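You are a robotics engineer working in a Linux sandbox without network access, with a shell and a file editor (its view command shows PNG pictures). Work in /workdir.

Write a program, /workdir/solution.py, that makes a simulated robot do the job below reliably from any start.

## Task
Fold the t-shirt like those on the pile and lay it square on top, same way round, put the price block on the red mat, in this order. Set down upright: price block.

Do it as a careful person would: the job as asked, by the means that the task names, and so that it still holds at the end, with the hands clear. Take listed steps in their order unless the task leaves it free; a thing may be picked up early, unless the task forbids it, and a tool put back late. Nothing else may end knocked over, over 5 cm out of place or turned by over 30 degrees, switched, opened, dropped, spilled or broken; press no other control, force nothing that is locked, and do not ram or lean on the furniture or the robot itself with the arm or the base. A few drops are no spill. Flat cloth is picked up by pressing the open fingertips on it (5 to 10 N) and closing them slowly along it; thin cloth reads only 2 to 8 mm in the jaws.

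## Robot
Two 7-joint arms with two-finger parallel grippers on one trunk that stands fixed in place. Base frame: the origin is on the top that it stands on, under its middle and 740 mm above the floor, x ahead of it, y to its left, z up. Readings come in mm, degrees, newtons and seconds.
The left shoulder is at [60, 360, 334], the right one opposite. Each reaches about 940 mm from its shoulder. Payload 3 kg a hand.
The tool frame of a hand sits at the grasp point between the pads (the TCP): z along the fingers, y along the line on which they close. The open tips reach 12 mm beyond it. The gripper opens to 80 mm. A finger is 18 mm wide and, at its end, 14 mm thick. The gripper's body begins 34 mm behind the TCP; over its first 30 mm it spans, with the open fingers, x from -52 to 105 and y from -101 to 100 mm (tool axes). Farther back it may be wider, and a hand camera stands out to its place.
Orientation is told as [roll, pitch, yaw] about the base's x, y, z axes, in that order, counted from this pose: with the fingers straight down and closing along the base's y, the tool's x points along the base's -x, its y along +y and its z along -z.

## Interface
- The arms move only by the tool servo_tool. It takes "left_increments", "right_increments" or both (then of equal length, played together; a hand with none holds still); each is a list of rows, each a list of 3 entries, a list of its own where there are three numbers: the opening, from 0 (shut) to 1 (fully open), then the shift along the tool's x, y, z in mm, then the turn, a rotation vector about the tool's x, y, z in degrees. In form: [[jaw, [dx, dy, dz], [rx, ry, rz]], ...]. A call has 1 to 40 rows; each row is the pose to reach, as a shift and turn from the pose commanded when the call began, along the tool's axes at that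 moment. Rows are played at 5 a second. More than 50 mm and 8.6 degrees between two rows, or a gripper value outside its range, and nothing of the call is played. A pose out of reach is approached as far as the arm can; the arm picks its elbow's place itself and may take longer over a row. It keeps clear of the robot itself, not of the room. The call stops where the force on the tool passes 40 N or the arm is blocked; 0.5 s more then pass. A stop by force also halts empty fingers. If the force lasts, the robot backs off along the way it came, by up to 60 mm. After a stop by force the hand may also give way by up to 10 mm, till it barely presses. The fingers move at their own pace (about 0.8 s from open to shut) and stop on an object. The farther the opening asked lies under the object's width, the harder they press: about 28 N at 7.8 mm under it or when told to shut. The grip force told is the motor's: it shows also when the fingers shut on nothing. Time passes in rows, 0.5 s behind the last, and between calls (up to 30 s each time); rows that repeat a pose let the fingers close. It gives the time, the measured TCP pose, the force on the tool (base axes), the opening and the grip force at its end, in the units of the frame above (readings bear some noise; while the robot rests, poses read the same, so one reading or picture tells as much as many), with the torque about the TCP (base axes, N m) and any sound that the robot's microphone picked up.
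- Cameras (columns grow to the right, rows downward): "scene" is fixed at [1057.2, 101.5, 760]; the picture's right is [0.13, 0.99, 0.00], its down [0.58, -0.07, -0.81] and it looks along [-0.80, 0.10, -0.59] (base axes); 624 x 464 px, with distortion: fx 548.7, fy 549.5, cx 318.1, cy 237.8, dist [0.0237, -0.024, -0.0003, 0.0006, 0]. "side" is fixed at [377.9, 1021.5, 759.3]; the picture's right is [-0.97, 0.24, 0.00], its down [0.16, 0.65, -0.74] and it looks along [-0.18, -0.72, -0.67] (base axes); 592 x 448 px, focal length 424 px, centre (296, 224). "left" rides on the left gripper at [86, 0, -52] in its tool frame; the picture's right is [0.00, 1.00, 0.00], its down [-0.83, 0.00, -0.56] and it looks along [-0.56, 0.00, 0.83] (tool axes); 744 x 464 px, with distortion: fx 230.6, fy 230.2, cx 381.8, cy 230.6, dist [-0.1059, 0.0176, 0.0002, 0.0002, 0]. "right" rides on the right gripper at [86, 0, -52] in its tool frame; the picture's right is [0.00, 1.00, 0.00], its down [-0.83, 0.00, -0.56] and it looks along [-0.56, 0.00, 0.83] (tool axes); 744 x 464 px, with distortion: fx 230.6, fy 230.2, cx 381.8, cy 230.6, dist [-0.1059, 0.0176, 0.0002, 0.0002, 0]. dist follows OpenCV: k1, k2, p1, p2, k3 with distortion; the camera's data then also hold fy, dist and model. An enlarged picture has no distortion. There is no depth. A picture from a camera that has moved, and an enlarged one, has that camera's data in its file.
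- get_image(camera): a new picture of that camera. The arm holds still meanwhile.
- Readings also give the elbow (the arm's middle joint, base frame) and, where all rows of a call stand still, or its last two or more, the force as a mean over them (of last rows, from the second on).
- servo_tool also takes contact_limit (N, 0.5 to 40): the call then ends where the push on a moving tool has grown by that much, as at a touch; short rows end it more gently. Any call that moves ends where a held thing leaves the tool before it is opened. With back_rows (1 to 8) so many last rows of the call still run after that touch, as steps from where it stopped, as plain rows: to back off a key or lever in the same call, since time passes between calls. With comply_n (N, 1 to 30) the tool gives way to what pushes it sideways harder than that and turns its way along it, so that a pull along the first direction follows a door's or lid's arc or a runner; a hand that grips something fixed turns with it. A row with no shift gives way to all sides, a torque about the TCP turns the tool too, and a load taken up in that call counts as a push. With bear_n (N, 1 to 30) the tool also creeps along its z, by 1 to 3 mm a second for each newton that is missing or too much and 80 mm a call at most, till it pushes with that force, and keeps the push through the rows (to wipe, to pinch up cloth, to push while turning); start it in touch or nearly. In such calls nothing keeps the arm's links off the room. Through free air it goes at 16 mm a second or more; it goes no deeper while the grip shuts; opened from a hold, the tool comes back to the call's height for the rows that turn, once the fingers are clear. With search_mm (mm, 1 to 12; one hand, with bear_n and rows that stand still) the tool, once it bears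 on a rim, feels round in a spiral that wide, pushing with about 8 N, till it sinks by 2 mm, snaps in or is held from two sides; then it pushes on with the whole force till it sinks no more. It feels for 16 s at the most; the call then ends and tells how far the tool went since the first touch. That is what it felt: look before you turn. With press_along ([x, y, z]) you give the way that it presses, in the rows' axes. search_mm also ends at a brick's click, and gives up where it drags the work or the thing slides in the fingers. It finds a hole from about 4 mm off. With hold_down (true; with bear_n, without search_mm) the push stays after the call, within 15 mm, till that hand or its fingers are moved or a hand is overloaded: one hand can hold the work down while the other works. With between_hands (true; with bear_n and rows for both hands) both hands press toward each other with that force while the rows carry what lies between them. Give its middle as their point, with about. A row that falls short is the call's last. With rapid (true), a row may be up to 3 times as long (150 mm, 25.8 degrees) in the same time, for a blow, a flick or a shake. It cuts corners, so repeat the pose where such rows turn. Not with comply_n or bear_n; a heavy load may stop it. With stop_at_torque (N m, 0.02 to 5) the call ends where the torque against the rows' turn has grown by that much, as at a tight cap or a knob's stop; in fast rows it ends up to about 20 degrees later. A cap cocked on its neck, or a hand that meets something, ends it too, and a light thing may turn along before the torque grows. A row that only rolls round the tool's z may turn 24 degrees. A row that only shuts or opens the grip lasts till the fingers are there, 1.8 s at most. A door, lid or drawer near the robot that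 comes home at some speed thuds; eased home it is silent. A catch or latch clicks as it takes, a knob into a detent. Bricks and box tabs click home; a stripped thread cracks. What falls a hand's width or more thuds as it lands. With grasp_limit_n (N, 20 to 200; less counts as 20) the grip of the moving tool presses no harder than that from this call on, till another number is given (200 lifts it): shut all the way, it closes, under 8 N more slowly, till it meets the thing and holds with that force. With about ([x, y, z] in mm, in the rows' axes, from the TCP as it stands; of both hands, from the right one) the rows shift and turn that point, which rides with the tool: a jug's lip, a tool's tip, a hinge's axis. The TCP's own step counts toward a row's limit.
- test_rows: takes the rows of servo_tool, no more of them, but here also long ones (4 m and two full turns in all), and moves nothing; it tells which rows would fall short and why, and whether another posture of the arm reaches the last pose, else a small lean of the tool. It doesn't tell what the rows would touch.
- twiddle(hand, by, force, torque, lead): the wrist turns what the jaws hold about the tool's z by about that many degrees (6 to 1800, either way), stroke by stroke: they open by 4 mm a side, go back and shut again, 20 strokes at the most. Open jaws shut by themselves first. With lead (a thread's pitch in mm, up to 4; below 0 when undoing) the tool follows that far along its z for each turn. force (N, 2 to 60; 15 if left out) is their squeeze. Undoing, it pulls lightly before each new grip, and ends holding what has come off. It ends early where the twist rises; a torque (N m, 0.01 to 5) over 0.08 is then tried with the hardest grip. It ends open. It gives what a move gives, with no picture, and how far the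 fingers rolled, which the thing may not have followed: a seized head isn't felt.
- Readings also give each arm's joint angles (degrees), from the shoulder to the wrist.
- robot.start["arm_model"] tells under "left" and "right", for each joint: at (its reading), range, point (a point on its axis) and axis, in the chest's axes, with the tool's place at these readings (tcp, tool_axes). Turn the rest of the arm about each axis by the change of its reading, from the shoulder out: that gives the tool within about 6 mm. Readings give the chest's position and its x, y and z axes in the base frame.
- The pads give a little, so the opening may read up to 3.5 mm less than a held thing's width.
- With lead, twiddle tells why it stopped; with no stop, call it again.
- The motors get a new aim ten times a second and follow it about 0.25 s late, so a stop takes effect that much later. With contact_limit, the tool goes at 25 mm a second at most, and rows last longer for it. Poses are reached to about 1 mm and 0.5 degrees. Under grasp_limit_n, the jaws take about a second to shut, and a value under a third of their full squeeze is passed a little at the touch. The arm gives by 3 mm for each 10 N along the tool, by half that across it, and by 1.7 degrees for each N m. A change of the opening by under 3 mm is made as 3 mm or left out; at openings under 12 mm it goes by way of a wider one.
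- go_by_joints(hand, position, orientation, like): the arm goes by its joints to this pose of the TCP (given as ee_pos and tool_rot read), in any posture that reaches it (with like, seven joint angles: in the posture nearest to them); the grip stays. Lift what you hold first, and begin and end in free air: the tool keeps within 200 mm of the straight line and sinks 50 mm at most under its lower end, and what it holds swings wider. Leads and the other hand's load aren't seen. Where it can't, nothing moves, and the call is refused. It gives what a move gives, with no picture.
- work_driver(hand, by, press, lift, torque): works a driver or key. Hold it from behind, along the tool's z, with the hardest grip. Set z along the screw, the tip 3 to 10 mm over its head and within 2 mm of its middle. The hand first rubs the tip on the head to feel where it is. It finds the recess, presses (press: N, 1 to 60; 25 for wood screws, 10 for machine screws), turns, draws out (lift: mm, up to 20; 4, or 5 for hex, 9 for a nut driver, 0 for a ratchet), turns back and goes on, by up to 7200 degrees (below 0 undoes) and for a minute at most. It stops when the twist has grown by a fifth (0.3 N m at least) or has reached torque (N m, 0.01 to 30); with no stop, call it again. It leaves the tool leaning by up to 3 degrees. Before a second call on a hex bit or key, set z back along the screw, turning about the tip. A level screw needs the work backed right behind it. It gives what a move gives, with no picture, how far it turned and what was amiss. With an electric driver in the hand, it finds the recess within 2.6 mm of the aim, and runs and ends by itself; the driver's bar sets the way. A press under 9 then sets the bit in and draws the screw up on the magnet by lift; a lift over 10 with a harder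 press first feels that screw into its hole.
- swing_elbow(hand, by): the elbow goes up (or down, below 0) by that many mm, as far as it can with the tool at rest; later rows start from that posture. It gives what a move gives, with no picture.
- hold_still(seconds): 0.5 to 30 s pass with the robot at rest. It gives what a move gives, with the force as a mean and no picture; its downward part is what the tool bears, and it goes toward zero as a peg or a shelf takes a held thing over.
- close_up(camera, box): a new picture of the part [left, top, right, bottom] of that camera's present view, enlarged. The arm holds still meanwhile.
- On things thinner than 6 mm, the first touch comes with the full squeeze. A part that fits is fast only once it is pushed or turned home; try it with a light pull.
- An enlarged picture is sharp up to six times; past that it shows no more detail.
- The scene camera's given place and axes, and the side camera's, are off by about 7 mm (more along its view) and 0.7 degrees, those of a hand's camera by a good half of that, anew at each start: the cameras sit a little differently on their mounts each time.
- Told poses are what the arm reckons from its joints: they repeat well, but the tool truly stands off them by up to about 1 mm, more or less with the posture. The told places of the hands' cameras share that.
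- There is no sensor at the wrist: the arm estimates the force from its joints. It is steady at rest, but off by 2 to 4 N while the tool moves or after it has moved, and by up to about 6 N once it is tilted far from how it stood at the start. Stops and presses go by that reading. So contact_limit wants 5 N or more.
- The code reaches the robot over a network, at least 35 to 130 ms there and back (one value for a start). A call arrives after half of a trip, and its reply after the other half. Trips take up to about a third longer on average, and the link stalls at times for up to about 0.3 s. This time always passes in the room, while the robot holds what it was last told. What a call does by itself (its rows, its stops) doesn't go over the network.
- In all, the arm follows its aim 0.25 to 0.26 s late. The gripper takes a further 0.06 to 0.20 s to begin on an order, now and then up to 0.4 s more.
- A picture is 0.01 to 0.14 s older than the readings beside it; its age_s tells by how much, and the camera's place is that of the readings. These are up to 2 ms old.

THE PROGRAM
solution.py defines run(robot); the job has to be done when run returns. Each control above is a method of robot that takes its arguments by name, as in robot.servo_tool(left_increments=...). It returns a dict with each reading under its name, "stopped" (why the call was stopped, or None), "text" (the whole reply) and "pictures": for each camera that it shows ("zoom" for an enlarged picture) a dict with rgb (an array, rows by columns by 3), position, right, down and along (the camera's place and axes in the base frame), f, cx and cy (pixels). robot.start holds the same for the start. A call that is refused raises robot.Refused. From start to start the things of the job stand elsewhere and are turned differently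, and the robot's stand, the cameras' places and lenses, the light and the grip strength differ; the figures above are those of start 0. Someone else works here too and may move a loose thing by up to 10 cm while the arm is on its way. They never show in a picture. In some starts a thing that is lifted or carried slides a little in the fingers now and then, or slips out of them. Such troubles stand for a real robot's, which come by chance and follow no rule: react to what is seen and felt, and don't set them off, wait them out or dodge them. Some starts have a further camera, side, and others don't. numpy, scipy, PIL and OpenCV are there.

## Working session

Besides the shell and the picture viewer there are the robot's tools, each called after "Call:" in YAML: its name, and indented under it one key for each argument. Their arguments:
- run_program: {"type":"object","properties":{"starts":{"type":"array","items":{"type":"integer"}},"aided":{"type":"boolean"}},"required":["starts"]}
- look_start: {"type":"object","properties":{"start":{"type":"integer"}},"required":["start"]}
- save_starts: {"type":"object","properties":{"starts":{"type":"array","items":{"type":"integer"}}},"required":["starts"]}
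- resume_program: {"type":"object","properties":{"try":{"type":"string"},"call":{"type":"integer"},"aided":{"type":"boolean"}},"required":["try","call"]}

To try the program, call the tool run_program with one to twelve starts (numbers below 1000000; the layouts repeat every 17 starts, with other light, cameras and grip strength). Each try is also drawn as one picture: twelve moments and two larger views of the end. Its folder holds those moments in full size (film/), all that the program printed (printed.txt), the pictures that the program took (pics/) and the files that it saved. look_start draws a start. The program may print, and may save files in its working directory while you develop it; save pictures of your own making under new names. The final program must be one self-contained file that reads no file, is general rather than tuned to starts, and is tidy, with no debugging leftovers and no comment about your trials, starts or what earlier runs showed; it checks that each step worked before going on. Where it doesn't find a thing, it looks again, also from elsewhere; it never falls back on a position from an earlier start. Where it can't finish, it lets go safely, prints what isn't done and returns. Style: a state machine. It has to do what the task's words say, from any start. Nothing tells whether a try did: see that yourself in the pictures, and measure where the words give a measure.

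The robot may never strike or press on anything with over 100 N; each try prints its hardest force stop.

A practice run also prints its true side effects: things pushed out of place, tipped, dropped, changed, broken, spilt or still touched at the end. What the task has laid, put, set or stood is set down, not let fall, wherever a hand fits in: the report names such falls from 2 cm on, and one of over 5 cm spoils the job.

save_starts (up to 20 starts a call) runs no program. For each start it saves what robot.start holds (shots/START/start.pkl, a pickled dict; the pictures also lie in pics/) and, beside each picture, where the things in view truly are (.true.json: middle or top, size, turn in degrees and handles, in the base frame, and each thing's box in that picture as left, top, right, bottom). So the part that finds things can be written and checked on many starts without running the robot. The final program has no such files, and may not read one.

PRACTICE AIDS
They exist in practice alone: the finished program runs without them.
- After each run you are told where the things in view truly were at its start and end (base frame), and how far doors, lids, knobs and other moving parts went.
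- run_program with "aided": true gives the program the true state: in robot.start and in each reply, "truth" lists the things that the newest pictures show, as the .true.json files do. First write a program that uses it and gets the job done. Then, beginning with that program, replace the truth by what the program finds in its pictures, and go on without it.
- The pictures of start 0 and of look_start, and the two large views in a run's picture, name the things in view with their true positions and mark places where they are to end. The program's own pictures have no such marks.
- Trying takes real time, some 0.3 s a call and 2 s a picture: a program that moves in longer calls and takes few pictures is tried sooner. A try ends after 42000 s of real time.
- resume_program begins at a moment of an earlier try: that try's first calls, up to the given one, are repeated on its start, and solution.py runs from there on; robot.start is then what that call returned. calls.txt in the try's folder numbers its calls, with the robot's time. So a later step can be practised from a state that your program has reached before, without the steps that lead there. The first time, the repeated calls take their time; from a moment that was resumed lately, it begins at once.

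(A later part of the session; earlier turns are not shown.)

Call:
run_program:
  starts: [133,139,141,147,148,149,151,152,154,155,157,162]
  aided: true

```text
start 133: the program ran to its end; ended at 362 s after 166 calls; force stops 0; side effects: shop tees on the floor; shop tees was pushed out of place; shop tees was dropped, not set down; picture: runs/049_start133/film.png
truly, at the start (base frame, mm): yellow t-shirt middle [238.0, -13.0, 26.0], its own corners (two of the hem, then the upper outer ends) [[220.0, -6.0, 1.0], [254.0, -64.0, 1.0], [275.0, -100.0, 5.0], [172.0, 61.0, 1.0]], the middle of its top edge [238.0, -128.0, 1.0], 24% lying open; price block middle [355.0, 675.0, 18.0], turned -122.0 degrees; red mat top [347.0, 565.0, 3.0], turned 90.0 degrees; folded yellow t-shirt middle [149.0, 591.0, 52.0], turned 75.0 degrees; folded yellow t-shirt middle [148.0, 603.0, 31.0], turned 76.0 degrees; folded yellow t-shirt middle [142.0, 597.0, 10.0], turned 73.0 degrees
truly, at the end (base frame, mm): yellow t-shirt middle [382.0, -123.0, 26.0], its own corners (two of the hem, then the upper outer ends) [[359.0, -105.0, 46.0], [314.0, -124.0, 2.0], [359.0, -92.0, 52.0], [364.0, -94.0, 46.0]], the middle of its top edge [323.0, -107.0, 45.0], 17% lying open; price block middle [355.0, 675.0, 18.0], turned -122.0 degrees; red mat top [347.0, 565.0, 3.0], turned 90.0 degrees

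start 139: the program ran to its end; ended at 454 s after 215 calls; force stops 0; side effects: none; picture: runs/049_start139/film.png
truly, at the start (base frame, mm): yellow t-shirt middle [176.0, -32.0, 26.0], its own corners (two of the hem, then the upper outer ends) [[159.0, -24.0, 1.0], [189.0, -83.0, 1.0], [208.0, -121.0, 5.0], [114.0, 46.0, 1.0]], the middle of its top edge [169.0, -146.0, 1.0], 24% lying open; price block middle [372.0, 685.0, 18.0], turned 116.0 degrees; red mat top [347.0, 565.0, 3.0], turned 90.0 degrees; folded yellow t-shirt middle [167.0, 654.0, 52.0], turned 109.0 degrees; folded yellow t-shirt middle [161.0, 660.0, 31.0], turned 110.0 degrees; folded yellow t-shirt middle [158.0, 651.0, 10.0], turned 108.0 degrees
truly, at the end (base frame, mm): yellow t-shirt middle [179.0, 652.0, 79.0], its own corners (two of the hem, then the upper outer ends) [[131.0, 608.0, 72.0], [104.0, 666.0, 77.0], [124.0, 632.0, 66.0], [135.0, 606.0, 78.0]], the middle of its top edge [86.0, 603.0, 64.0], 27% lying open; price block middle [346.0, 564.0, 21.0], turned 176.0 degrees; red mat top [347.0, 565.0, 3.0], turned 90.0 degrees; folded yellow t-shirt middle [169.0, 653.0, 52.0], turned 111.0 degrees; folded yellow t-shirt middle [161.0, 660.0, 31.0], turned 110.0 degrees; folded yellow t-shirt middle [157.0, 651.0, 10.0], turned 108.0 degrees

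start 141: the program ran to its end; ended at 413 s after 182 calls; force stops 0; side effects: none; picture: runs/049_start141/film.png
truly, at the start (base frame, mm): yellow t-shirt middle [248.0, -52.0, 26.0], its own corners (two of the hem, then the upper outer ends) [[229.0, -50.0, 1.0], [277.0, -96.0, 1.0], [308.0, -125.0, 5.0], [164.0, 1.0, 1.0]], the middle of its top edge [280.0, -162.0, 1.0], 24% lying open; price block middle [399.0, 756.0, 18.0], turned -127.0 degrees; red mat top [397.0, 565.0, 3.0], turned 90.0 degrees; folded yellow t-shirt middle [177.0, 574.0, 52.0], turned 108.0 degrees; folded yellow t-shirt middle [171.0, 579.0, 31.0], turned 109.0 degrees; folded yellow t-shirt middle [167.0, 570.0, 10.0], turned 106.0 degrees
truly, at the end (base frame, mm): yellow t-shirt middle [193.0, 582.0, 78.0], its own corners (two of the hem, then the upper outer ends) [[140.0, 533.0, 67.0], [102.0, 604.0, 76.0], [124.0, 618.0, 73.0], [183.0, 531.0, 85.0]], the middle of its top edge [100.0, 537.0, 64.0], 27% lying open; price block middle [398.0, 565.0, 21.0], turned -156.0 degrees; red mat top [397.0, 565.0, 3.0], turned 90.0 degrees; folded yellow t-shirt middle [176.0, 578.0, 52.0], turned 109.0 degrees; folded yellow t-shirt middle [169.0, 579.0, 31.0], turned 109.0 degrees; folded yellow t-shirt middle [166.0, 570.0, 10.0], turned 106.0 degrees

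start 147: the program ran to its end; ended at 640 s after 304 calls; force stops 2, the hardest at 51 N; side effects: none; picture: runs/049_start147/film.png
truly, at the start (base frame, mm): yellow t-shirt middle [184.0, -61.0, 26.0], its own corners (two of the hem, then the upper outer ends) [[165.0, -59.0, 1.0], [212.0, -107.0, 1.0], [242.0, -136.0, 5.0], [102.0, -6.0, 1.0]], the middle of its top edge [213.0, -173.0, 1.0], 24% lying open; price block middle [329.0, 719.0, 18.0], turned -167.0 degrees; red mat top [347.0, 565.0, 3.0], turned 90.0 degrees; folded yellow t-shirt middle [168.0, 563.0, 52.0], turned 90.0 degrees; folded yellow t-shirt middle [162.0, 569.0, 31.0], turned 92.0 degrees; folded yellow t-shirt middle [159.0, 564.0, 10.0], turned 89.0 degrees
truly, at the end (base frame, mm): yellow t-shirt middle [176.0, 563.0, 78.0], its own corners (two of the hem, then the upper outer ends) [[115.0, 548.0, 80.0], [93.0, 580.0, 70.0], [128.0, 627.0, 82.0], [147.0, 534.0, 78.0]], the middle of its top edge [65.0, 539.0, 64.0], 26% lying open; price block middle [347.0, 565.0, 21.0], turned 104.0 degrees; red mat top [347.0, 565.0, 3.0], turned 90.0 degrees; folded yellow t-shirt middle [167.0, 569.0, 52.0], turned 93.0 degrees; folded yellow t-shirt middle [161.0, 568.0, 31.0], turned 92.0 degrees; folded yellow t-shirt middle [158.0, 564.0, 10.0], turned 89.0 degrees

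start 148: the program ran to its end; ended at 533 s after 247 calls; force stops 2, the hardest at 49 N; side effects: none; picture: runs/049_start148/film.png
truly, at the start (base frame, mm): yellow t-shirt middle [241.0, -1.0, 26.0], its own corners (two of the hem, then the upper outer ends) [[222.0, 0.0, 1.0], [272.0, -45.0, 1.0], [303.0, -73.0, 5.0], [157.0, 50.0, 1.0]], the middle of its top edge [276.0, -111.0, 1.0], 24% lying open; price block middle [372.0, 766.0, 18.0], turned -173.0 degrees; red mat top [397.0, 515.0, 3.0], turned 90.0 degrees; folded yellow t-shirt middle [145.0, 580.0, 52.0], turned 69.0 degrees; folded yellow t-shirt middle [146.0, 587.0, 31.0], turned 70.0 degrees; folded yellow t-shirt middle [139.0, 582.0, 10.0], turned 67.0 degrees
truly, at the end (base frame, mm): yellow t-shirt middle [188.0, 569.0, 75.0], its own corners (two of the hem, then the upper outer ends) [[118.0, 546.0, 67.0], [145.0, 634.0, 66.0], [133.0, 637.0, 63.0], [158.0, 542.0, 81.0]], the middle of its top edge [78.0, 609.0, 51.0], 29% lying open; price block middle [396.0, 515.0, 21.0], turned -171.0 degrees; red mat top [397.0, 515.0, 3.0], turned 90.0 degrees; folded yellow t-shirt middle [192.0, 564.0, 52.0], turned 67.0 degrees; folded yellow t-shirt middle [108.0, 603.0, 31.0], turned 70.0 degrees; folded yellow t-shirt middle [101.0, 597.0, 10.0], turned 67.0 degrees

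start 149: the program ran to its end; ended at 405 s after 183 calls; force stops 0; side effects: none; picture: runs/049_start149/film.png
truly, at the start (base frame, mm): yellow t-shirt middle [184.0, -95.0, 26.0], its own corners (two of the hem, then the upper outer ends) [[168.0, -86.0, 1.0], [192.0, -148.0, 1.0], [208.0, -187.0, 5.0], [131.0, -12.0, 1.0]], the middle of its top edge [167.0, -209.0, 1.0], 24% lying open; price block middle [425.0, 641.0, 18.0], turned 118.0 degrees; red mat top [397.0, 515.0, 3.0], turned 90.0 degrees; folded yellow t-shirt middle [214.0, 557.0, 52.0], turned 62.0 degrees; folded yellow t-shirt middle [216.0, 560.0, 31.0], turned 63.0 degrees; folded yellow t-shirt middle [208.0, 558.0, 10.0], turned 61.0 degrees
truly, at the end (base frame, mm): yellow t-shirt middle [228.0, 550.0, 77.0], its own corners (two of the hem, then the upper outer ends) [[181.0, 576.0, 70.0], [190.0, 635.0, 69.0], [165.0, 579.0, 73.0], [164.0, 550.0, 73.0]], the middle of its top edge [128.0, 594.0, 64.0], 27% lying open; price block middle [396.0, 515.0, 21.0], turned 87.0 degrees; red mat top [397.0, 515.0, 3.0], turned 90.0 degrees; folded yellow t-shirt middle [212.0, 557.0, 52.0], turned 62.0 degrees; folded yellow t-shirt middle [215.0, 561.0, 31.0], turned 63.0 degrees; folded yellow t-shirt middle [208.0, 558.0, 10.0], turned 61.0 degrees

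start 151: the program ran to its end; ended at 390 s after 184 calls; force stops 0; side effects: none; picture: runs/049_start151/film.png
truly, at the start (base frame, mm): yellow t-shirt middle [237.0, -55.0, 26.0], its own corners (two of the hem, then the upper outer ends) [[223.0, -42.0, 1.0], [231.0, -109.0, 1.0], [237.0, -150.0, 5.0], [206.0, 38.0, 1.0]], the middle of its top edge [191.0, -161.0, 1.0], 24% lying open; price block middle [384.0, 644.0, 18.0], turned -89.0 degrees; red mat top [347.0, 565.0, 3.0], turned 90.0 degrees; folded yellow t-shirt middle [146.0, 572.0, 52.0], turned 61.0 degrees; folded yellow t-shirt middle [148.0, 576.0, 31.0], turned 62.0 degrees; folded yellow t-shirt middle [140.0, 573.0, 10.0], turned 60.0 degrees
truly, at the end (base frame, mm): yellow t-shirt middle [157.0, 570.0, 78.0], its own corners (two of the hem, then the upper outer ends) [[89.0, 525.0, 73.0], [110.0, 643.0, 72.0], [118.0, 611.0, 81.0], [89.0, 532.0, 77.0]], the middle of its top edge [62.0, 624.0, 64.0], 26% lying open; price block middle [349.0, 566.0, 21.0], turned -150.0 degrees; red mat top [347.0, 565.0, 3.0], turned 90.0 degrees; folded yellow t-shirt middle [147.0, 572.0, 52.0], turned 62.0 degrees; folded yellow t-shirt middle [147.0, 576.0, 31.0], turned 62.0 degrees; folded yellow t-shirt middle [140.0, 573.0, 10.0], turned 60.0 degrees

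start 152: the program ran to its end; ended at 401 s after 191 calls; force stops 0; side effects: none; picture: runs/049_start152/film.png
truly, at the start (base frame, mm): yellow t-shirt middle [290.0, -196.0, 26.0], its own corners (two of the hem, then the upper outer ends) [[274.0, -185.0, 1.0], [293.0, -249.0, 1.0], [305.0, -289.0, 5.0], [244.0, -108.0, 1.0]], the middle of its top edge [262.0, -307.0, 1.0], 24% lying open; price block middle [334.0, 724.0, 18.0], turned 92.0 degrees; red mat top [397.0, 465.0, 3.0], turned 90.0 degrees; folded yellow t-shirt middle [178.0, 539.0, 52.0], turned 78.0 degrees; folded yellow t-shirt middle [177.0, 554.0, 31.0], turned 79.0 degrees; folded yellow t-shirt middle [171.0, 547.0, 10.0], turned 77.0 degrees
truly, at the end (base frame, mm): yellow t-shirt middle [187.0, 538.0, 78.0], its own corners (two of the hem, then the upper outer ends) [[125.0, 522.0, 80.0], [119.0, 596.0, 68.0], [125.0, 563.0, 76.0], [126.0, 512.0, 75.0]], the middle of its top edge [85.0, 561.0, 64.0], 26% lying open; price block middle [399.0, 464.0, 21.0], turned 3.0 degrees; red mat top [397.0, 465.0, 3.0], turned 90.0 degrees; folded yellow t-shirt middle [180.0, 542.0, 52.0], turned 79.0 degrees; folded yellow t-shirt middle [176.0, 554.0, 31.0], turned 79.0 degrees; folded yellow t-shirt middle [170.0, 547.0, 10.0], turned 77.0 degrees

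start 154: the program ran to its end; ended at 702 s after 345 calls; force stops 1, the hardest at 48 N; side effects: shop tees on the floor; shop tees was pushed out of place; shop tees was dropped, not set down; picture: runs/049_start154/film.png
truly, at the start (base frame, mm): yellow t-shirt middle [241.0, 34.0, 26.0], its own corners (two of the hem, then the upper outer ends) [[223.0, 40.0, 1.0], [257.0, -17.0, 1.0], [280.0, -53.0, 5.0], [174.0, 107.0, 1.0]], the middle of its top edge [242.0, -81.0, 1.0], 24% lying open; price block middle [311.0, 762.0, 18.0], turned -114.0 degrees; red mat top [347.0, 565.0, 3.0], turned 90.0 degrees; folded yellow t-shirt middle [192.0, 558.0, 52.0], turned 96.0 degrees; folded yellow t-shirt middle [185.0, 559.0, 31.0], turned 97.0 degrees; folded yellow t-shirt middle [180.0, 554.0, 10.0], turned 94.0 degrees
truly, at the end (base frame, mm): yellow t-shirt middle [367.0, -117.0, 28.0], its own corners (two of the hem, then the upper outer ends) [[352.0, -110.0, 46.0], [307.0, -144.0, 2.0], [287.0, -62.0, 1.0], [386.0, -119.0, 36.0]], the middle of its top edge [308.0, -112.0, 59.0], 18% lying open; price block middle [311.0, 762.0, 18.0], turned -114.0 degrees; red mat top [347.0, 565.0, 3.0], turned 90.0 degrees

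start 155: the program ran to its end; ended at 409 s after 184 calls; force stops 0; side effects: shop tees was pushed out of place; picture: runs/049_start155/film.png
truly, at the start (base frame, mm): yellow t-shirt middle [146.0, 8.0, 26.0], its own corners (two of the hem, then the upper outer ends) [[132.0, 21.0, 1.0], [140.0, -46.0, 1.0], [146.0, -87.0, 5.0], [115.0, 102.0, 1.0]], the middle of its top edge [100.0, -98.0, 1.0], 24% lying open; price block middle [277.0, 688.0, 18.0], turned -33.0 degrees; red mat top [347.0, 565.0, 3.0], turned 90.0 degrees; folded yellow t-shirt middle [64.0, 597.0, 52.0], turned 91.0 degrees; folded yellow t-shirt middle [58.0, 603.0, 31.0], turned 92.0 degrees; folded yellow t-shirt middle [55.0, 599.0, 10.0], turned 89.0 degrees
truly, at the end (base frame, mm): yellow t-shirt middle [109.0, 591.0, 75.0], its own corners (two of the hem, then the upper outer ends) [[61.0, 538.0, 79.0], [34.0, 624.0, 69.0], [59.0, 610.0, 73.0], [82.0, 551.0, 79.0]], the middle of its top edge [11.0, 570.0, 64.0], 28% lying open; price block middle [347.0, 563.0, 21.0], turned -12.0 degrees; red mat top [347.0, 565.0, 3.0], turned 90.0 degrees; folded yellow t-shirt middle [118.0, 593.0, 52.0], turned 97.0 degrees; folded yellow t-shirt middle [25.0, 597.0, 31.0], turned 93.0 degrees; folded yellow t-shirt middle [21.0, 593.0, 10.0], turned 90.0 degrees

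start 157: the program ran to its end; ended at 430 s after 215 calls; force stops 0; side effects: none; picture: runs/049_start157/film.png
truly, at the start (base frame, mm): yellow t-shirt middle [179.0, -6.0, 26.0], its own corners (two of the hem, then the upper outer ends) [[160.0, -4.0, 1.0], [207.0, -52.0, 1.0], [237.0, -81.0, 5.0], [97.0, 49.0, 1.0]], the middle of its top edge [207.0, -118.0, 1.0], 24% lying open; price block middle [309.0, 718.0, 18.0], turned -155.0 degrees; red mat top [347.0, 515.0, 3.0], turned 90.0 degrees; folded yellow t-shirt middle [109.0, 561.0, 52.0], turned 71.0 degrees; folded yellow t-shirt middle [109.0, 570.0, 31.0], turned 72.0 degrees; folded yellow t-shirt middle [102.0, 565.0, 10.0], turned 70.0 degrees
truly, at the end (base frame, mm): yellow t-shirt middle [130.0, 553.0, 78.0], its own corners (two of the hem, then the upper outer ends) [[56.0, 567.0, 72.0], [61.0, 633.0, 70.0], [96.0, 607.0, 70.0], [98.0, 543.0, 79.0]], the middle of its top edge [35.0, 585.0, 67.0], 25% lying open; price block middle [346.0, 517.0, 21.0], turned 180.0 degrees; red mat top [347.0, 515.0, 3.0], turned 90.0 degrees; folded yellow t-shirt middle [111.0, 560.0, 52.0], turned 73.0 degrees; folded yellow t-shirt middle [109.0, 570.0, 31.0], turned 72.0 degrees; folded yellow t-shirt middle [102.0, 564.0, 10.0], turned 70.0 degrees

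start 162: the program ran to its end; ended at 834 s after 404 calls; force stops 2, the hardest at 51 N; side effects: shop tees on the floor; shop tees was pushed out of place; shop tees was pushed out of place; shop tees was dropped, not set down; picture: runs/049_start162/film.png
truly, at the start (base frame, mm): yellow t-shirt middle [315.0, -424.0, 26.0], its own corners (two of the hem, then the upper outer ends) [[299.0, -415.0, 1.0], [324.0, -477.0, 1.0], [340.0, -516.0, 5.0], [261.0, -341.0, 1.0]], the middle of its top edge [298.0, -538.0, 1.0], 24% lying open; price block middle [372.0, 234.0, 18.0], turned -26.0 degrees; red mat top [397.0, 115.0, 3.0], turned 90.0 degrees; folded yellow t-shirt middle [219.0, 36.0, 52.0], turned 71.0 degrees; folded yellow t-shirt middle [219.0, 45.0, 31.0], turned 72.0 degrees; folded yellow t-shirt middle [212.0, 40.0, 10.0], turned 70.0 degrees
truly, at the end (base frame, mm): yellow t-shirt middle [312.0, -9.0, 9.0], its own corners (two of the hem, then the upper outer ends) [[134.0, 20.0, 38.0], [417.0, 69.0, 28.0], [492.0, -121.0, -14.0], [113.0, 7.0, 11.0]], the middle of its top edge [353.0, -43.0, 21.0], 39% lying open; price block middle [267.0, 423.0, 18.0], turned 3.0 degrees; red mat top [397.0, 115.0, 3.0], turned 90.0 degrees; folded yellow t-shirt middle [386.0, -433.0, 31.0], turned 101.0 degrees; folded yellow t-shirt middle [382.0, -432.0, 10.0], turned 101.0 degrees
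```

```bash
cd /workdir; ls; wc -l src/*; cat src/45_slab.py
```

```text
dev
final.sh
mk.sh
pics
runs
shots
solution.py
src
start0
   99 src/00_head.py
  152 src/10_arm.py
  284 src/20_body.py
  114 src/30_picture.py
  271 src/40_find.py
   75 src/45_slab.py
  552 src/50_job.py
  356 src/60_pile.py
 1903 total
# ---------------------------------------------------------------------------- carrying a pressed shirt

class Slab:
    """A pressed shirt of the pile that lies at height `base`, and the poses of a hand that holds it by its fold.

    `along` runs from the collar to the fold. The lower finger reaches `depth` under the fold and tips the
    shirt up about its collar end; `slope` is that of the fingers.
    """

    LENGTH, THICKNESS = 216.0, 21.0
    SQUEEZED = 13.5  # what it reads in the jaws
    SUN = 32.0  # from the middle to the sun of its print

    def __init__(self, centre, angle, base):
        self.centre, self.angle, self.base = np.array(centre, float), wrap(angle), base
        self.along = direction(angle)
        self.across = leftward(self.along)

    point, local = Box.point, Box.local

    def is_in_the_middle(self):
        """Whether it lies where the t-shirt is spread out."""
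        return abs(self.centre[1]) < 360

    def shoved_to(self, goal):
        """The side toward which it is pushed (as a turn from `along`), and its poses on a curve to the goal."""
        side, path = 90 * round(heading(self.local(goal.centre)) / 90), [self]
        while len(path) < 50:
            now = path[-1]
            ahead, gap = direction(now.angle + side), goal.centre - now.centre
            left = gap @ ahead
            if left < 7:
                break
            bend = (6 * (gap @ leftward(ahead)) / left - 2 * np.radians(wrap(goal.angle - now.angle))) / left
            bend = np.clip(bend, -1 / 160, 1 / 160) * (left > 60)
            path.append(Slab(now.centre + 14 * ahead, now.angle + np.degrees(14 * bend), self.base))
        return side, path

    def way(self, side, tipped, slope, opening, depth, forward=0.0, lift=0.0, **more):
        """The waypoint at which the lower finger bears the fold, with the shirt tipped up by an angle."""
        axes = jaws_along_x(side, 90 - slope, 0, self.angle)
        x, z = self.LENGTH * direction(tipped)
        fold = at(self.point(x - self.LENGTH / 2 + forward), self.base + z + lift)
        upward = axes[:, 1] * np.sign(axes[2, 1])
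        return Way(fold + (depth - FINGERTIP) * axes[:, 2] + opening / 2 * upward, axes, **more)

    def hook(self, side, depth):
        """On the pile: steep, open fingers go under the fold and tip the shirt till shutting them does the rest."""
        slope, tipped, first = 45, 15, 24
        return [self.way(side, 0, slope, 80, first, 68, 90, jaw=1.0), self.way(side, 0, slope, 80, first, 58, -6),
                self.way(side, 0, slope, 80, first, 0, -6, step=12),
                self.way(side, tipped / 4, (slope + tipped) / 2, 80, (first + depth) / 2, step=8),
                self.way(side, tipped, tipped, self.THICKNESS, depth, step=8)]

    def scoop(self, side, depth):
        """At the table's edge: the upper finger rises along the fold and slides in under what overhangs it."""
        def way(reach, z, slope, **more):
            axes = jaws_along_x(side, 90 - slope, 0, self.angle)
            upper_tip = at(self.point(self.LENGTH / 2 - reach), self.base + z)
            return tip_at(upper_tip - 15 * axes[:, 1] * np.sign(axes[2, 1]), axes, **more)
        return [way(-36, 100, 45, jaw=30 / 80), way(-32, 0, 45), way(-7, -2, 30, step=10), way(-7, 9, 30, step=6),
                way(0, 22, 28, step=5), way(14, 24, 14, step=5), way(depth, 24, 3, step=6),
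                self.way(side, 4, 4, self.THICKNESS, depth, step=6)]

    def release(self, side, depth):
        """The collar end is set down, then half-open fingers let the fold down and come away from it."""
        slope, tipped, opening, last = (42, 16, 42, 11) if self.base else (25, 10, 42, 16)
        return [self.way(side, tipped, tipped, self.THICKNESS, depth, 0, 25, step=12),
                self.way(side, tipped, tipped, self.THICKNESS, depth, step=8),
                Way(jaw=0.35), Way(jaw=opening / 80, rows=2),
                self.way(side, 0.4 * tipped, (slope + tipped) / 2, opening, (depth + last) / 2, step=6),
                self.way(side, 0, slope, opening, last, 0, -2, step=5), Way(),
                self.way(side, 0, slope, opening, last, 45, -2, step=10),
                self.way(side, 0, slope, opening, last, 60, 110)]
```

```bash
cd /workdir; cat src/60_pile.py
```

```text
    # ------------------------------------------------------------------------ states: onto the pile

    def clear_front(self):
        """Sets the price block aside if it stands where the hands or the cloth have to pass."""
        self.pile = self.see_slab(self.pile.centre, self.pile.base)
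        block = self.see_block()
        spot = self.spot_behind_tray(block) if self.home.is_in_the_middle() else self.spot_beside_pile(block)
        if spot is None:
            return self.slide_tray_out
        self.move_block(block, spot, 0.0)
        return self.clear_front

    def spot_beside_pile(self, block):
        """The nearest place that leaves the hand room to reach under the pile's top shirt."""
        def in_the_way(xy, margin):
            along, across = self.pile.local(xy)
            return along < 390 and abs(across) < 80 + margin

        if not in_the_way(block.centre, 0):
            return None
        shifts = sorted(range(-300, 301, 10), key=abs)
        spots = [np.array([self.edge - 50, block.centre[1] + shift]) for shift in shifts]
        spots = [spot for spot in spots if not in_the_way(spot, 20) and np.linalg.norm(spot - self.mat.centre) > 100]
        reach = self.table_reach(spots[0][1] + 55)
        return min(spots, key=lambda spot: spot[1] + 55 > reach)

    def spot_behind_tray(self, block):
        """With the pile in the middle, tray and block wait at the table's left end while the t-shirt is folded."""
        self.aside = self.aside or max(self.table_reach(560.0) - 100, 370.0)
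        spot = np.array([self.edge + self.OVERHANG - Slab.LENGTH - 52, self.aside + 40])
        return spot if np.linalg.norm(block.centre - spot) > 20 else None

    def slide_tray_out(self):
        """Pushes the pile's top shirt forward from behind, so that a finger can get under its fold."""
        pile = self.pile
        tray = self.see_slab(pile.centre, pile.base)
        short = self.SLID_OUT - pile.local(tray.centre)[0]
        if short < 8:
            return self.fetch_tray
        options, costs = [], []
        for offset, swing, tilt, side in itertools.product((0, 25, 50, 70), (0, 12, 24), (0, -10, 10), (-1, 1)):
            axes = jaws_along_x(side, tilt, -swing, tray.angle)
            contact = tray.point(-Slab.LENGTH / 2 - 4, offset)
            push = (tray.centre - contact) / (Slab.LENGTH / 2 + 4)

            def way(forward, z, **more):
                return tip_at(at(contact - 14 * tray.along + forward * push, tray.base + z), axes, **more)
            options.append([way(-16, 68), way(-16, 9, step=20), way(short, 9, step=8),
                            way(short - 8, 9), way(short - 8, 78)])
            costs.append(0.2 * (offset + swing + abs(tilt)))
        plan = self.body.plan({"left": options}, {"left": costs})
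        self.body.begin(plan)
        self.body.move({"left": [Way(jaw=0, rows=3)]})
        self.body.move(plan.ways)
        return self.slide_tray_out

    def ferry(self, source, target, height):
        """Carries the tray between the pile and the table's front edge, by its fold and with no cloth in the grip."""
        if source.base:
            take, depth = source.hook, 28
        else:
            source = Slab(source.point(-self.NUDGE), source.angle, 0)
            take, depth = source.scoop, min(31, source.point(Slab.LENGTH / 2)[0] - self.edge - 5)
        if depth < 25:
            raise Setback("the tray does not overhang the front edge")
        options = []
        for side in (1, -1):
            ways = take(side, depth)
            for slab, out, step in ((source, False, 12), (source, True, 22), (target, True, 22), (target, False, 22)):
                over = Slab([max(slab.centre[0], 295), slab.centre[1]], slab.angle / 2, 0) if out else slab
                ways.append(over.way(side, 0, 4, Slab.THICKNESS, depth, 0, height - over.base, step=step))
            options.append(ways + target.release(side, depth))
        plan, held = self.body.plan({"left": options}), len(take(1, depth))
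        self.body.begin(plan)
        self.body.move(plan.part(0, held))
        try:
            self.shut(["left"])
            if abs(self.body.gap("left") - Slab.SQUEEZED) > 3:
                raise Missed("the fingers do not hold the tray alone")
        except Missed:
            back = plan.ways["left"][held - 2::-1]
            self.body.move({"left": [Way(jaw=back[-1].jaw, rows=4)] + back})
            raise
        self.carry(plan.part(held, held + 1))
        self.carry(plan.part(held + 1, held + 4))
        self.carry(plan.part(held + 4, held + 6))
        self.body.move(plan.part(held + 6))

    def fetch_tray(self):
        """Lays the pile's top shirt at the front edge: beside the folded one, or well aside while there is none."""
        last = self.tray or self.pile
        tray = self.see_slab(last.centre, last.base)
        if self.tray is None and self.pile.local(tray.centre)[0] < self.SLID_OUT - 12:
            return self.slide_tray_out
        y = self.aside if self.packet is None else self.packet.centre[1] + 235
        desk = Slab([self.edge + self.OVERHANG - Slab.LENGTH / 2, y], 0, 0)
        self.ferry(tray, desk, 150)
        self.tray = desk
        if self.packet is not None:
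            return self.check_packet
        return self.lift_heap if self.holder is None else self.take_tip

    def load_tray(self):
        """Lifts the folded shirt by both ends of its fold and lays it on the tray, collar first."""
        packet = self.packet
        tray = self.tray = self.see_slab(self.tray.centre, 0)
        options, costs = {}, {}
        for hand, side in SIDE.items():
            across = packet.sides.mean() + 70 * side
            end = (self.edge + 2 - packet.point(0, across)[0]) / packet.along[0]
            gripped = packet.length / 2 - end
            hanging = max(packet.length, packet.sun_to_fold + 120) - gripped
            if gripped < 8:
                raise Setback("the fold does not overhang the front edge")
            grip, goal = packet.point(end, across), tray.point(Slab.LENGTH / 2 + self.JUT - gripped, 70 * side)
            options[hand], costs[hand] = [], []
            for first, tilt, second, last in itertools.product((0, 12), (15, 30, 45), (0, 15, 30), (35, 45)):
                def way(xy, z, tilt, yaw, swing, **more):
                    return tip_at(at(xy, z), jaws_along_x(side, tilt, -side * swing, yaw), **more)

                def taking(forward, z, tilt, **more):
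                    return way(grip + forward * packet.along, z, tilt, packet.angle, first, **more)

                def laying(forward, z, tilt, **more):
                    return way(goal + forward * tray.along, Slab.THICKNESS + z, tilt, tray.angle, second, **more)
                ready = taking(43, 34, 62)
                options[hand].append([
                    Way(ready.position + [10, 50 * side, 60], ready.axes, 1.0),
                    ready, taking(0, 8, 62, step=15), taking(-5, 50, 45, step=20),
                    taking(-50, 150, 20, step=25), taking(-110, hanging + 70, 5, step=25),
                    laying(-hanging - 25, hanging + 48, tilt, step=30),
                    laying(-hanging - 19, hanging + 14, tilt, step=15),
                    laying(21 - hanging, hanging - 18, max(tilt, 20), step=15),
                    laying(-0.53 * hanging, 0.63 * hanging, max(tilt, 30), step=20),
                    laying(-40, 60, last, step=20), laying(0, 19, last, step=15),
                    laying(0, 28, last, jaw=0.35, rows=3), laying(gripped + 22, 28, last, step=12),
                    laying(gripped + 30, 130, 30)])
                costs[hand].append(0.5 * first + 0.3 * (tilt + second + 45 - last))
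        plan = self.body.plan(options, costs)
        self.body.begin(plan)
        self.body.move(plan.part(0, 3))
        self.shut(HANDS)
        self.carry(plan.part(3, 7))
        self.carry(plan.part(7, 12))
        self.carry(plan.part(12))
        self.see_sun(tray.centre, Slab.THICKNESS + 20)
        return self.shove_pile_home if self.home.is_in_the_middle() else self.return_tray

    def shirt_offset(self, slab):
        """How far the folded shirt that lies on a pressed one is from being flush with its fold and its sides."""
        packet = self.packet
        sun = slab.local(self.see_sun(slab.centre, slab.base + Slab.THICKNESS + 20).centre)
        return sun + [min(packet.sun_to_fold, 114) - Slab.LENGTH / 2, packet.sides.mean() - packet.sun[1]]

    def return_tray(self):
        """Takes the tray back to the pile, with the folded shirt on it."""
        self.ferry(self.tray, Slab(self.pile.point(self.SLID_OUT - 10), self.pile.angle, self.pile.base), 160)
        self.tray = None
        return self.push_tray_home

    def push_tray_home(self):
        """Pushes the tray back till it is flush with the shirts under it."""
        pile, options, costs = self.pile, [], []
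        for yaw, lean in itertools.product((0, 180), (30, 40, 20)):
            axes = tool(pile.angle + yaw, lean * np.cos(np.radians(yaw)))

            def way(forward, z, **more):
                return tip_at(at(pile.point(Slab.LENGTH / 2 + forward), pile.base + z), axes, **more)
            options.append([way(90, 80, jaw=1.0), way(90, 11), way(4, 11, step=8), way(35, 13), way(50, 100)])
            costs.append(0.4 * abs(lean - 30))
        plan = self.body.plan({"left": options}, {"left": costs})
        self.body.begin(plan)
        self.body.move(plan.ways)
        return self.square_shirt if self.holder is None else self.take_tip

    def square_shirt(self):
        """Checks that the folded shirt's edges lie over those of the pile; if not, draws it there by its fold."""
        pile, top = self.pile, 3 * Slab.THICKNESS
        offset = self.shirt_offset(pile)
        if offset[0] > -14 and abs(offset[1]) < 12 or offset[0] > 10 or self.repeats > 4:
            stray = self.find_shirt(self.look_down(self.within_view(pile.centre)), 8.0)
            if stray is None and -20 < offset[0] < 30 and abs(offset[1]) < 20:
                self.undone.remove(STACK)
            return self.put_block
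        opening, forward = ((26, 0), (40, 4), (52, 8), (40, -8), (64, 0))[self.repeats if offset[0] < -25 else 0]
        fold = pile.point(Slab.LENGTH / 2 + offset[0] - 8 + forward, offset[1])
        goal = pile.point(Slab.LENGTH / 2 - 3 + forward)
        options, costs = [], []
        for side, swing, tilt in itertools.product((1, -1), (0, -10, 10, -20, 20, -30), (0, 8)):
            axes = jaws_along_x(side, tilt, swing, pile.angle)

            def way(xy, z, **more):
                return tip_at(at(xy, top + z), axes, **more)
            hover = way(fold, 8).position - 12 * axes[:, 2]
            options.append([Way(hover + 55 * UP, axes), Way(hover), way(goal, 10 + 0.1 * abs(swing), step=6),
                            Way(jaw=0.3, rows=3), way(goal, 80, step=20)])
            costs.append(1.6 * abs(swing) + 1.5 * tilt)
        plan = self.body.plan({"left": options}, {"left": costs})
        self.pinch(plan, opening / 80, 7)
        self.carry(plan.part(2))
        return self.square_shirt

    # ------------------------------------------------------------------------ states: a pile in the middle of the table

    def see_rest_of_pile(self):
        """Finds the pile while its top shirt is borrowed."""
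        rest = self.see_slab(self.pile.centre, Slab.THICKNESS)
        self.pile = Slab(rest.centre, rest.angle, self.home.base)

    def shove(self, goal):
        """Pushes what is left of the pile toward a pose with two open fingers, as far as one hand reaches."""
        body, (side, path) = self.body, self.pile.shoved_to(goal)
        behind = 8 + (FOLDED_WIDTH if side % 180 else Slab.LENGTH) / 2

        def way(slab, gap, offset=0, flip=0):
            ahead = direction(slab.angle + side)
            xy = slab.centre - (behind + gap) * ahead + offset * leftward(ahead)
            return Way(at(xy, 19), tool(slab.angle + side + flip), step=20 if gap > 0 else 10)

        choices = list(itertools.product((0, 14, -14), (0, 180)))
        free = [hand for hand in HANDS if hand != self.holder]
        for count, hand in itertools.product(range(len(path), 1, -2), free):
            options = [[way(path[0], 12, *choice)] + [way(slab, -5, *choice) for slab in path[:count]]
                       for choice in choices]
            options = [[Way(ways[0].position + [35, 0, 80], ways[0].axes)] + ways for ways in options]
            with contextlib.suppress(NoRoom):
                plan = body.plan({hand: options}, {hand: [abs(offset) + flip / 18 for offset, flip in choices]})
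                if plan.clearance > 0:
                    break
        else:
            return False
        body.begin(plan)
        body.move({hand: [Way(jaw=1.0, rows=3)]})
        body.move(plan.ways, may_stop=True)
        self.pile = min(path, key=lambda slab: np.linalg.norm(way(slab, -5).position - body.position(hand)))
        clear = body.position(hand) - at(15 * direction(self.pile.angle + side), 0)
        body.move({hand: [Way(clear), Way(clear + [30, 0, 90])]})
        return True

    def shove_pile_aside(self):
        """Pushes the pile to the right, while the right hand holds the t-shirt out of the way."""
        if not self.repeats:
            self.hang_at(np.array([400.0, -570.0, 640.0]))
        self.see_rest_of_pile()
        if not self.pile.is_in_the_middle():
            self.body.rest("left")
            self.hang_at(self.hanging_place("right"))
            return self.take_tip
        if not self.shove(Slab([self.edge - 100, -430], 0, 0)):
            raise NoRoom("the pile cannot be pushed aside")
        return self.shove_pile_aside

    def shove_pile_home(self):
        """Pushes the pile back to where it stood."""
        self.see_rest_of_pile()
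        away = np.linalg.norm(self.pile.centre - self.home.centre)
        if away > 20 + 2 * self.repeats and self.shove(self.home):
            return self.shove_pile_home
        if away > 45:
            self.undone.append("put the pile back where it stood")
        return self.return_tray

    # ------------------------------------------------------------------------ states: the price block

    def move_block(self, block, goal, level):
        """Carries the price block low over the table and sets it down on a surface at height `level`."""
        grip, options, costs, widths = 17.0, [], [], []
        choices = itertools.product((0, 90, 180, 270), (0, 20, -20, 35), range(-90, 91, 30), (0, 50))
        for offset, pitch, spin, bow in choices:
            width = BLOCK_SIZE[0] if offset % 180 else BLOCK_SIZE[1]
            yaw, middle = block.angle + offset, (block.centre + goal) / 2 + [bow, 0]
            options.append([
                Way(at(block.centre, 140), tool(yaw, max(pitch, 0)), 1.0), Way(at(block.centre, 105), tool(yaw, pitch)),
                Way(at(block.centre, 58), jaw=min((width + 32) / 80, 1.0)), Way(at(block.centre, grip)),
                Way(at(block.centre, grip + 17), step=10),
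                Way(at(middle, grip + 17), tool(yaw + spin / 2, pitch), step=25),
                Way(at(goal, grip + 17), tool(yaw + spin, pitch), step=25), Way(at(goal, grip + level - 8)),
                Way(at(goal, 140))])
            askew = abs(wrap(block.angle + spin, 90))
            costs.append(0.2 * (width + abs(pitch) + askew) + 0.05 * (abs(spin) + bow))
            widths.append(width)
        self.body.room.pile, self.body.room.pile_top = self.pile, 3 * Slab.THICKNESS + (38 if level else 0)
        try:
            plan = self.body.plan({"left": options}, {"left": costs})
            self.body.begin(plan)
        finally:
            self.body.room.pile = None
        width = widths[plan.option["left"]]
        again = find_block(self.picture("left"), self.edge)
        if self.repeats < 2 and (again is None or np.linalg.norm(again.centre - block.centre) > 11):
            raise Missed("the price block is no longer where it was seen")
        self.body.move(plan.part(1, 3))
        self.body.move(plan.part(3, 4), contact_limit=8)
        self.shut(["left"])
        if abs(self.body.gap("left") - width) > 6:
            raise Missed("the price block sits askew in the fingers")
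        self.block_place = goal
        self.carry(plan.part(4, 7), contact_limit=9)
        if self.body.move(plan.part(7, 8), may_stop=True, contact_limit=7):
            self.block_place = block.centre
            self.carry({"left": plan.ways["left"][6:3:-1]})
            raise Setback("nothing was felt under the price block")
        self.body.move({"left": [Way(jaw=min((width + 18) / 80, 1.0), rows=4), Way(at(goal, 140), step=25)]})

    def put_block(self):
        """Carries the price block to the mat, till it is seen to stand in its middle."""
        self.mat = self.see_mat(self.mat.centre)
        block = self.see_block()
        if np.abs(self.mat.local(block.centre)).max() < 10:
            self.undone.remove(PLACE)
            return None
        self.move_block(block, self.mat.centre, MAT_SIZE[2])
        return self.put_block

    # ------------------------------------------------------------------------ the machine

    def after(self, state, setback):
        """The state that follows a setback: the same one again, a new start with the shirt, or none."""
        folding = (self.lift_heap, self.start_over, self.lay_out, self.lift_far_end, self.take_tip, self.spread_hem,
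                   self.lay_flat, self.measure_shirt, self.fold_left_side, self.fold_right_side, self.fold_in_half,
                   self.check_packet)
        start_over = self.start_over if self.tries[self.start_over] < self.MOST_RESTARTS else None
        if state == self.load_tray:
            return self.check_packet if self.tries[state] % 3 else start_over
        if state == self.shove_pile_aside:
            return start_over
        harmless = isinstance(setback, Missed) or state not in folding + (self.fetch_tray, self.return_tray)
        if harmless and self.repeats < self.MOST_REPEATS:
            return state
        return start_over if state in folding else None

    def step(self, state):
        """Runs one state and gives the next; after a setback the hands are first emptied and drawn back."""
        self.tries[state] += 1
        try:
            return state()
        except (Setback, ValueError, IndexError) as setback:  # the latter two: an outline that cannot be measured
            print("Setback in %s: %s" % (state.__name__, setback))
            with contextlib.suppress(Setback):
                self.let_go()
            return self.after(state, setback)

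    def run(self):
        state = self.survey
        while state is not None and self.tries[state] < self.MOST_TRIES:
            following = self.step(state)
            state, self.repeats = following, self.repeats + 1 if following == state else 0
        with contextlib.suppress(Setback):
            self.let_go()
        if self.tray is not None:
            self.undone.append("put the pile's top shirt back")
        print("Not done: %s." % "; ".join(self.undone) if self.undone else "The job is done.")


def run(robot):
    Job(robot).run()
```

```bash
cd /workdir; cat dev/src_044/45_slab.py | sed -n 40,80p; cat dev/e30.py; for k in 133 154 162 148 155 139 141; do echo == $k; grep -E "JUT|Setback|AT shut|offset|Not done|job is done" runs/049_start$k/dev.txt | tail -12 | cut -c1-220; done
```

```text
        axes = jaws_along_x(side, 90 - slope, 0, self.angle)
        x, z = self.LENGTH * direction(tipped)
        fold = at(self.point(x - self.LENGTH / 2 + forward), self.base + z + lift)
        upward = axes[:, 1] * np.sign(axes[2, 1])
        return Way(fold + (depth - FINGERTIP) * axes[:, 2] + opening / 2 * upward, axes, **more)

    def hook(self, side, depth):
        """On the pile: steep, open fingers go under the fold and tip the shirt till shutting them does the rest."""
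        slope, tipped, first = 45, 15, 24
        return [self.way(side, 0, slope, 80, first, 68, 90, jaw=1.0), self.way(side, 0, slope, 80, first, 58, -6),
                self.way(side, 0, slope, 80, first, 0, -6, step=12),
                self.way(side, tipped / 4, (slope + tipped) / 2, 80, (first + depth) / 2, step=8),
                self.way(side, tipped, tipped, self.THICKNESS, depth, step=8)]

    def clamp(self, side, depth):
        """At the table's edge: level, half-shut fingers slide onto the fold, and so under what lies on it."""
        def way(reach, slope, lift=0.0, **more):
            return tip_at(at(self.point(self.LENGTH / 2 - reach), self.base + 10 + lift),
                          jaws_along_x(side, 90 - slope, 0, self.angle), **more)
        return [way(-25, 20, 90, jaw=30 / 80), way(-16, 15), way(-2, 10, step=7), way(depth, 3, step=5),
                self.way(side, 4, 4, self.THICKNESS, depth, step=6)]

    def release(self, side, depth):
        """The collar end is set down, then the lower finger lets the fold down and comes away from under it."""
        slope, tipped = (40, 16) if self.base else (25, 10)
        return [self.way(side, tipped, tipped, self.THICKNESS, depth, 0, 25, step=12),
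                self.way(side, tipped, tipped, self.THICKNESS, depth, step=8),
                Way(jaw=0.6), Way(jaw=0.8), Way(jaw=1.0, rows=2),
                self.way(side, tipped / 4, (slope + tipped) / 2, 80, (depth + 18) / 2, step=6),
                self.way(side, 0, slope, 80, 18, 0, -5, step=5), self.way(side, 0, slope, 80, 18, 55, -5, step=12),
                self.way(side, 0, slope, 80, 18, 65, 110)]


class Exp(Dev):
    def shut(self,*a,**k):
        f=sys._getframe(1).f_code.co_name=="ferry" and self.tray is not None
        try: return super().shut(*a,**k)
        finally:
            if f: print("AT shut",self.body.gap("left")); self.watch()
    def return_tray(self):
        if self.holder is None: self.shirt_offset(self.tray)
        return super().return_tray()
    def push_tray_home(self):
        print("AT laid"); self.watch(); self.slabs(); return super().push_tray_home()
    def square_shirt(self):
        print("AT home"); self.watch(); self.slabs(); return super().square_shirt()
def run(robot):
    job=Exp(Logged(robot)); job.MOST_RESTARTS=2; job.MOST_TRIES=9; job.MOST_REPEATS=3
    job.JUT=(2.0,7.0,12.0)[int(abs(robot.start["left_ee_pos"][0])*10+abs(robot.start["right_ee_pos"][1])*10)%3]; print("JUT",job.JUT)
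    try: job.run()
    except Exception:
        import traceback; print(traceback.format_exc())
    print("END"); job.watch()
== 133
JUT 7.0
Setback in check_packet: the shirt is not folded neatly
AT shut 0.0
Setback in return_tray: the fingers shut on nothing
Setback in return_tray: the shirt's print was not found
Not done: fold the t-shirt; lay it square on the pile; put the price block on the red mat; put the pile's top shirt back.
== 154
JUT 7.0
Setback in check_packet: the shirt is not folded neatly
Setback in load_tray: the pile's top shirt was not found
Setback in load_tray: the pile's top shirt was not found
Setback in load_tray: the pile's top shirt was not found
AT shut 0.0
Setback in return_tray: the fingers shut on nothing
Setback in return_tray: the shirt's print was not found
Not done: fold the t-shirt; lay it square on the pile; put the price block on the red mat; put the pile's top shirt back.
== 162
JUT 2.0
Setback in fold_in_half: a side of the shirt is not turned in
Setback in lift_far_end: the fingers shut on nothing
Setback in lift_far_end: it slipped out of the fingers
Setback in lift_far_end: the fingers shut on nothing
Setback in take_tip: the hanging shirt was not seen
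Setback in fold_in_half: a side of the shirt is not turned in
Not done: fold the t-shirt; lay it square on the pile; put the price block on the red mat; put the pile's top shirt back.
== 148
JUT 12.0
offset [17.  3.]
AT shut 21.0
Setback in return_tray: the fingers do not hold the tray alone
offset [7. 3.]
AT shut 13.2
offset [37.  5.]
Setback in put_block: the fingers shut on nothing
Not done: lay it square on the pile.
== 155
JUT 7.0
offset [11. -0.]
AT shut 13.3
offset [31. -8.]
Not done: lay it square on the pile.
== 139
JUT 2.0
offset [ 5. -6.]
AT shut 13.6
offset [ 3. -6.]
Setback in put_block: the fingers shut on nothing
The job is done.
== 141
JUT 7.0
offset [12. -0.]
AT shut 13.3
offset [8. 1.]
The job is done.
```

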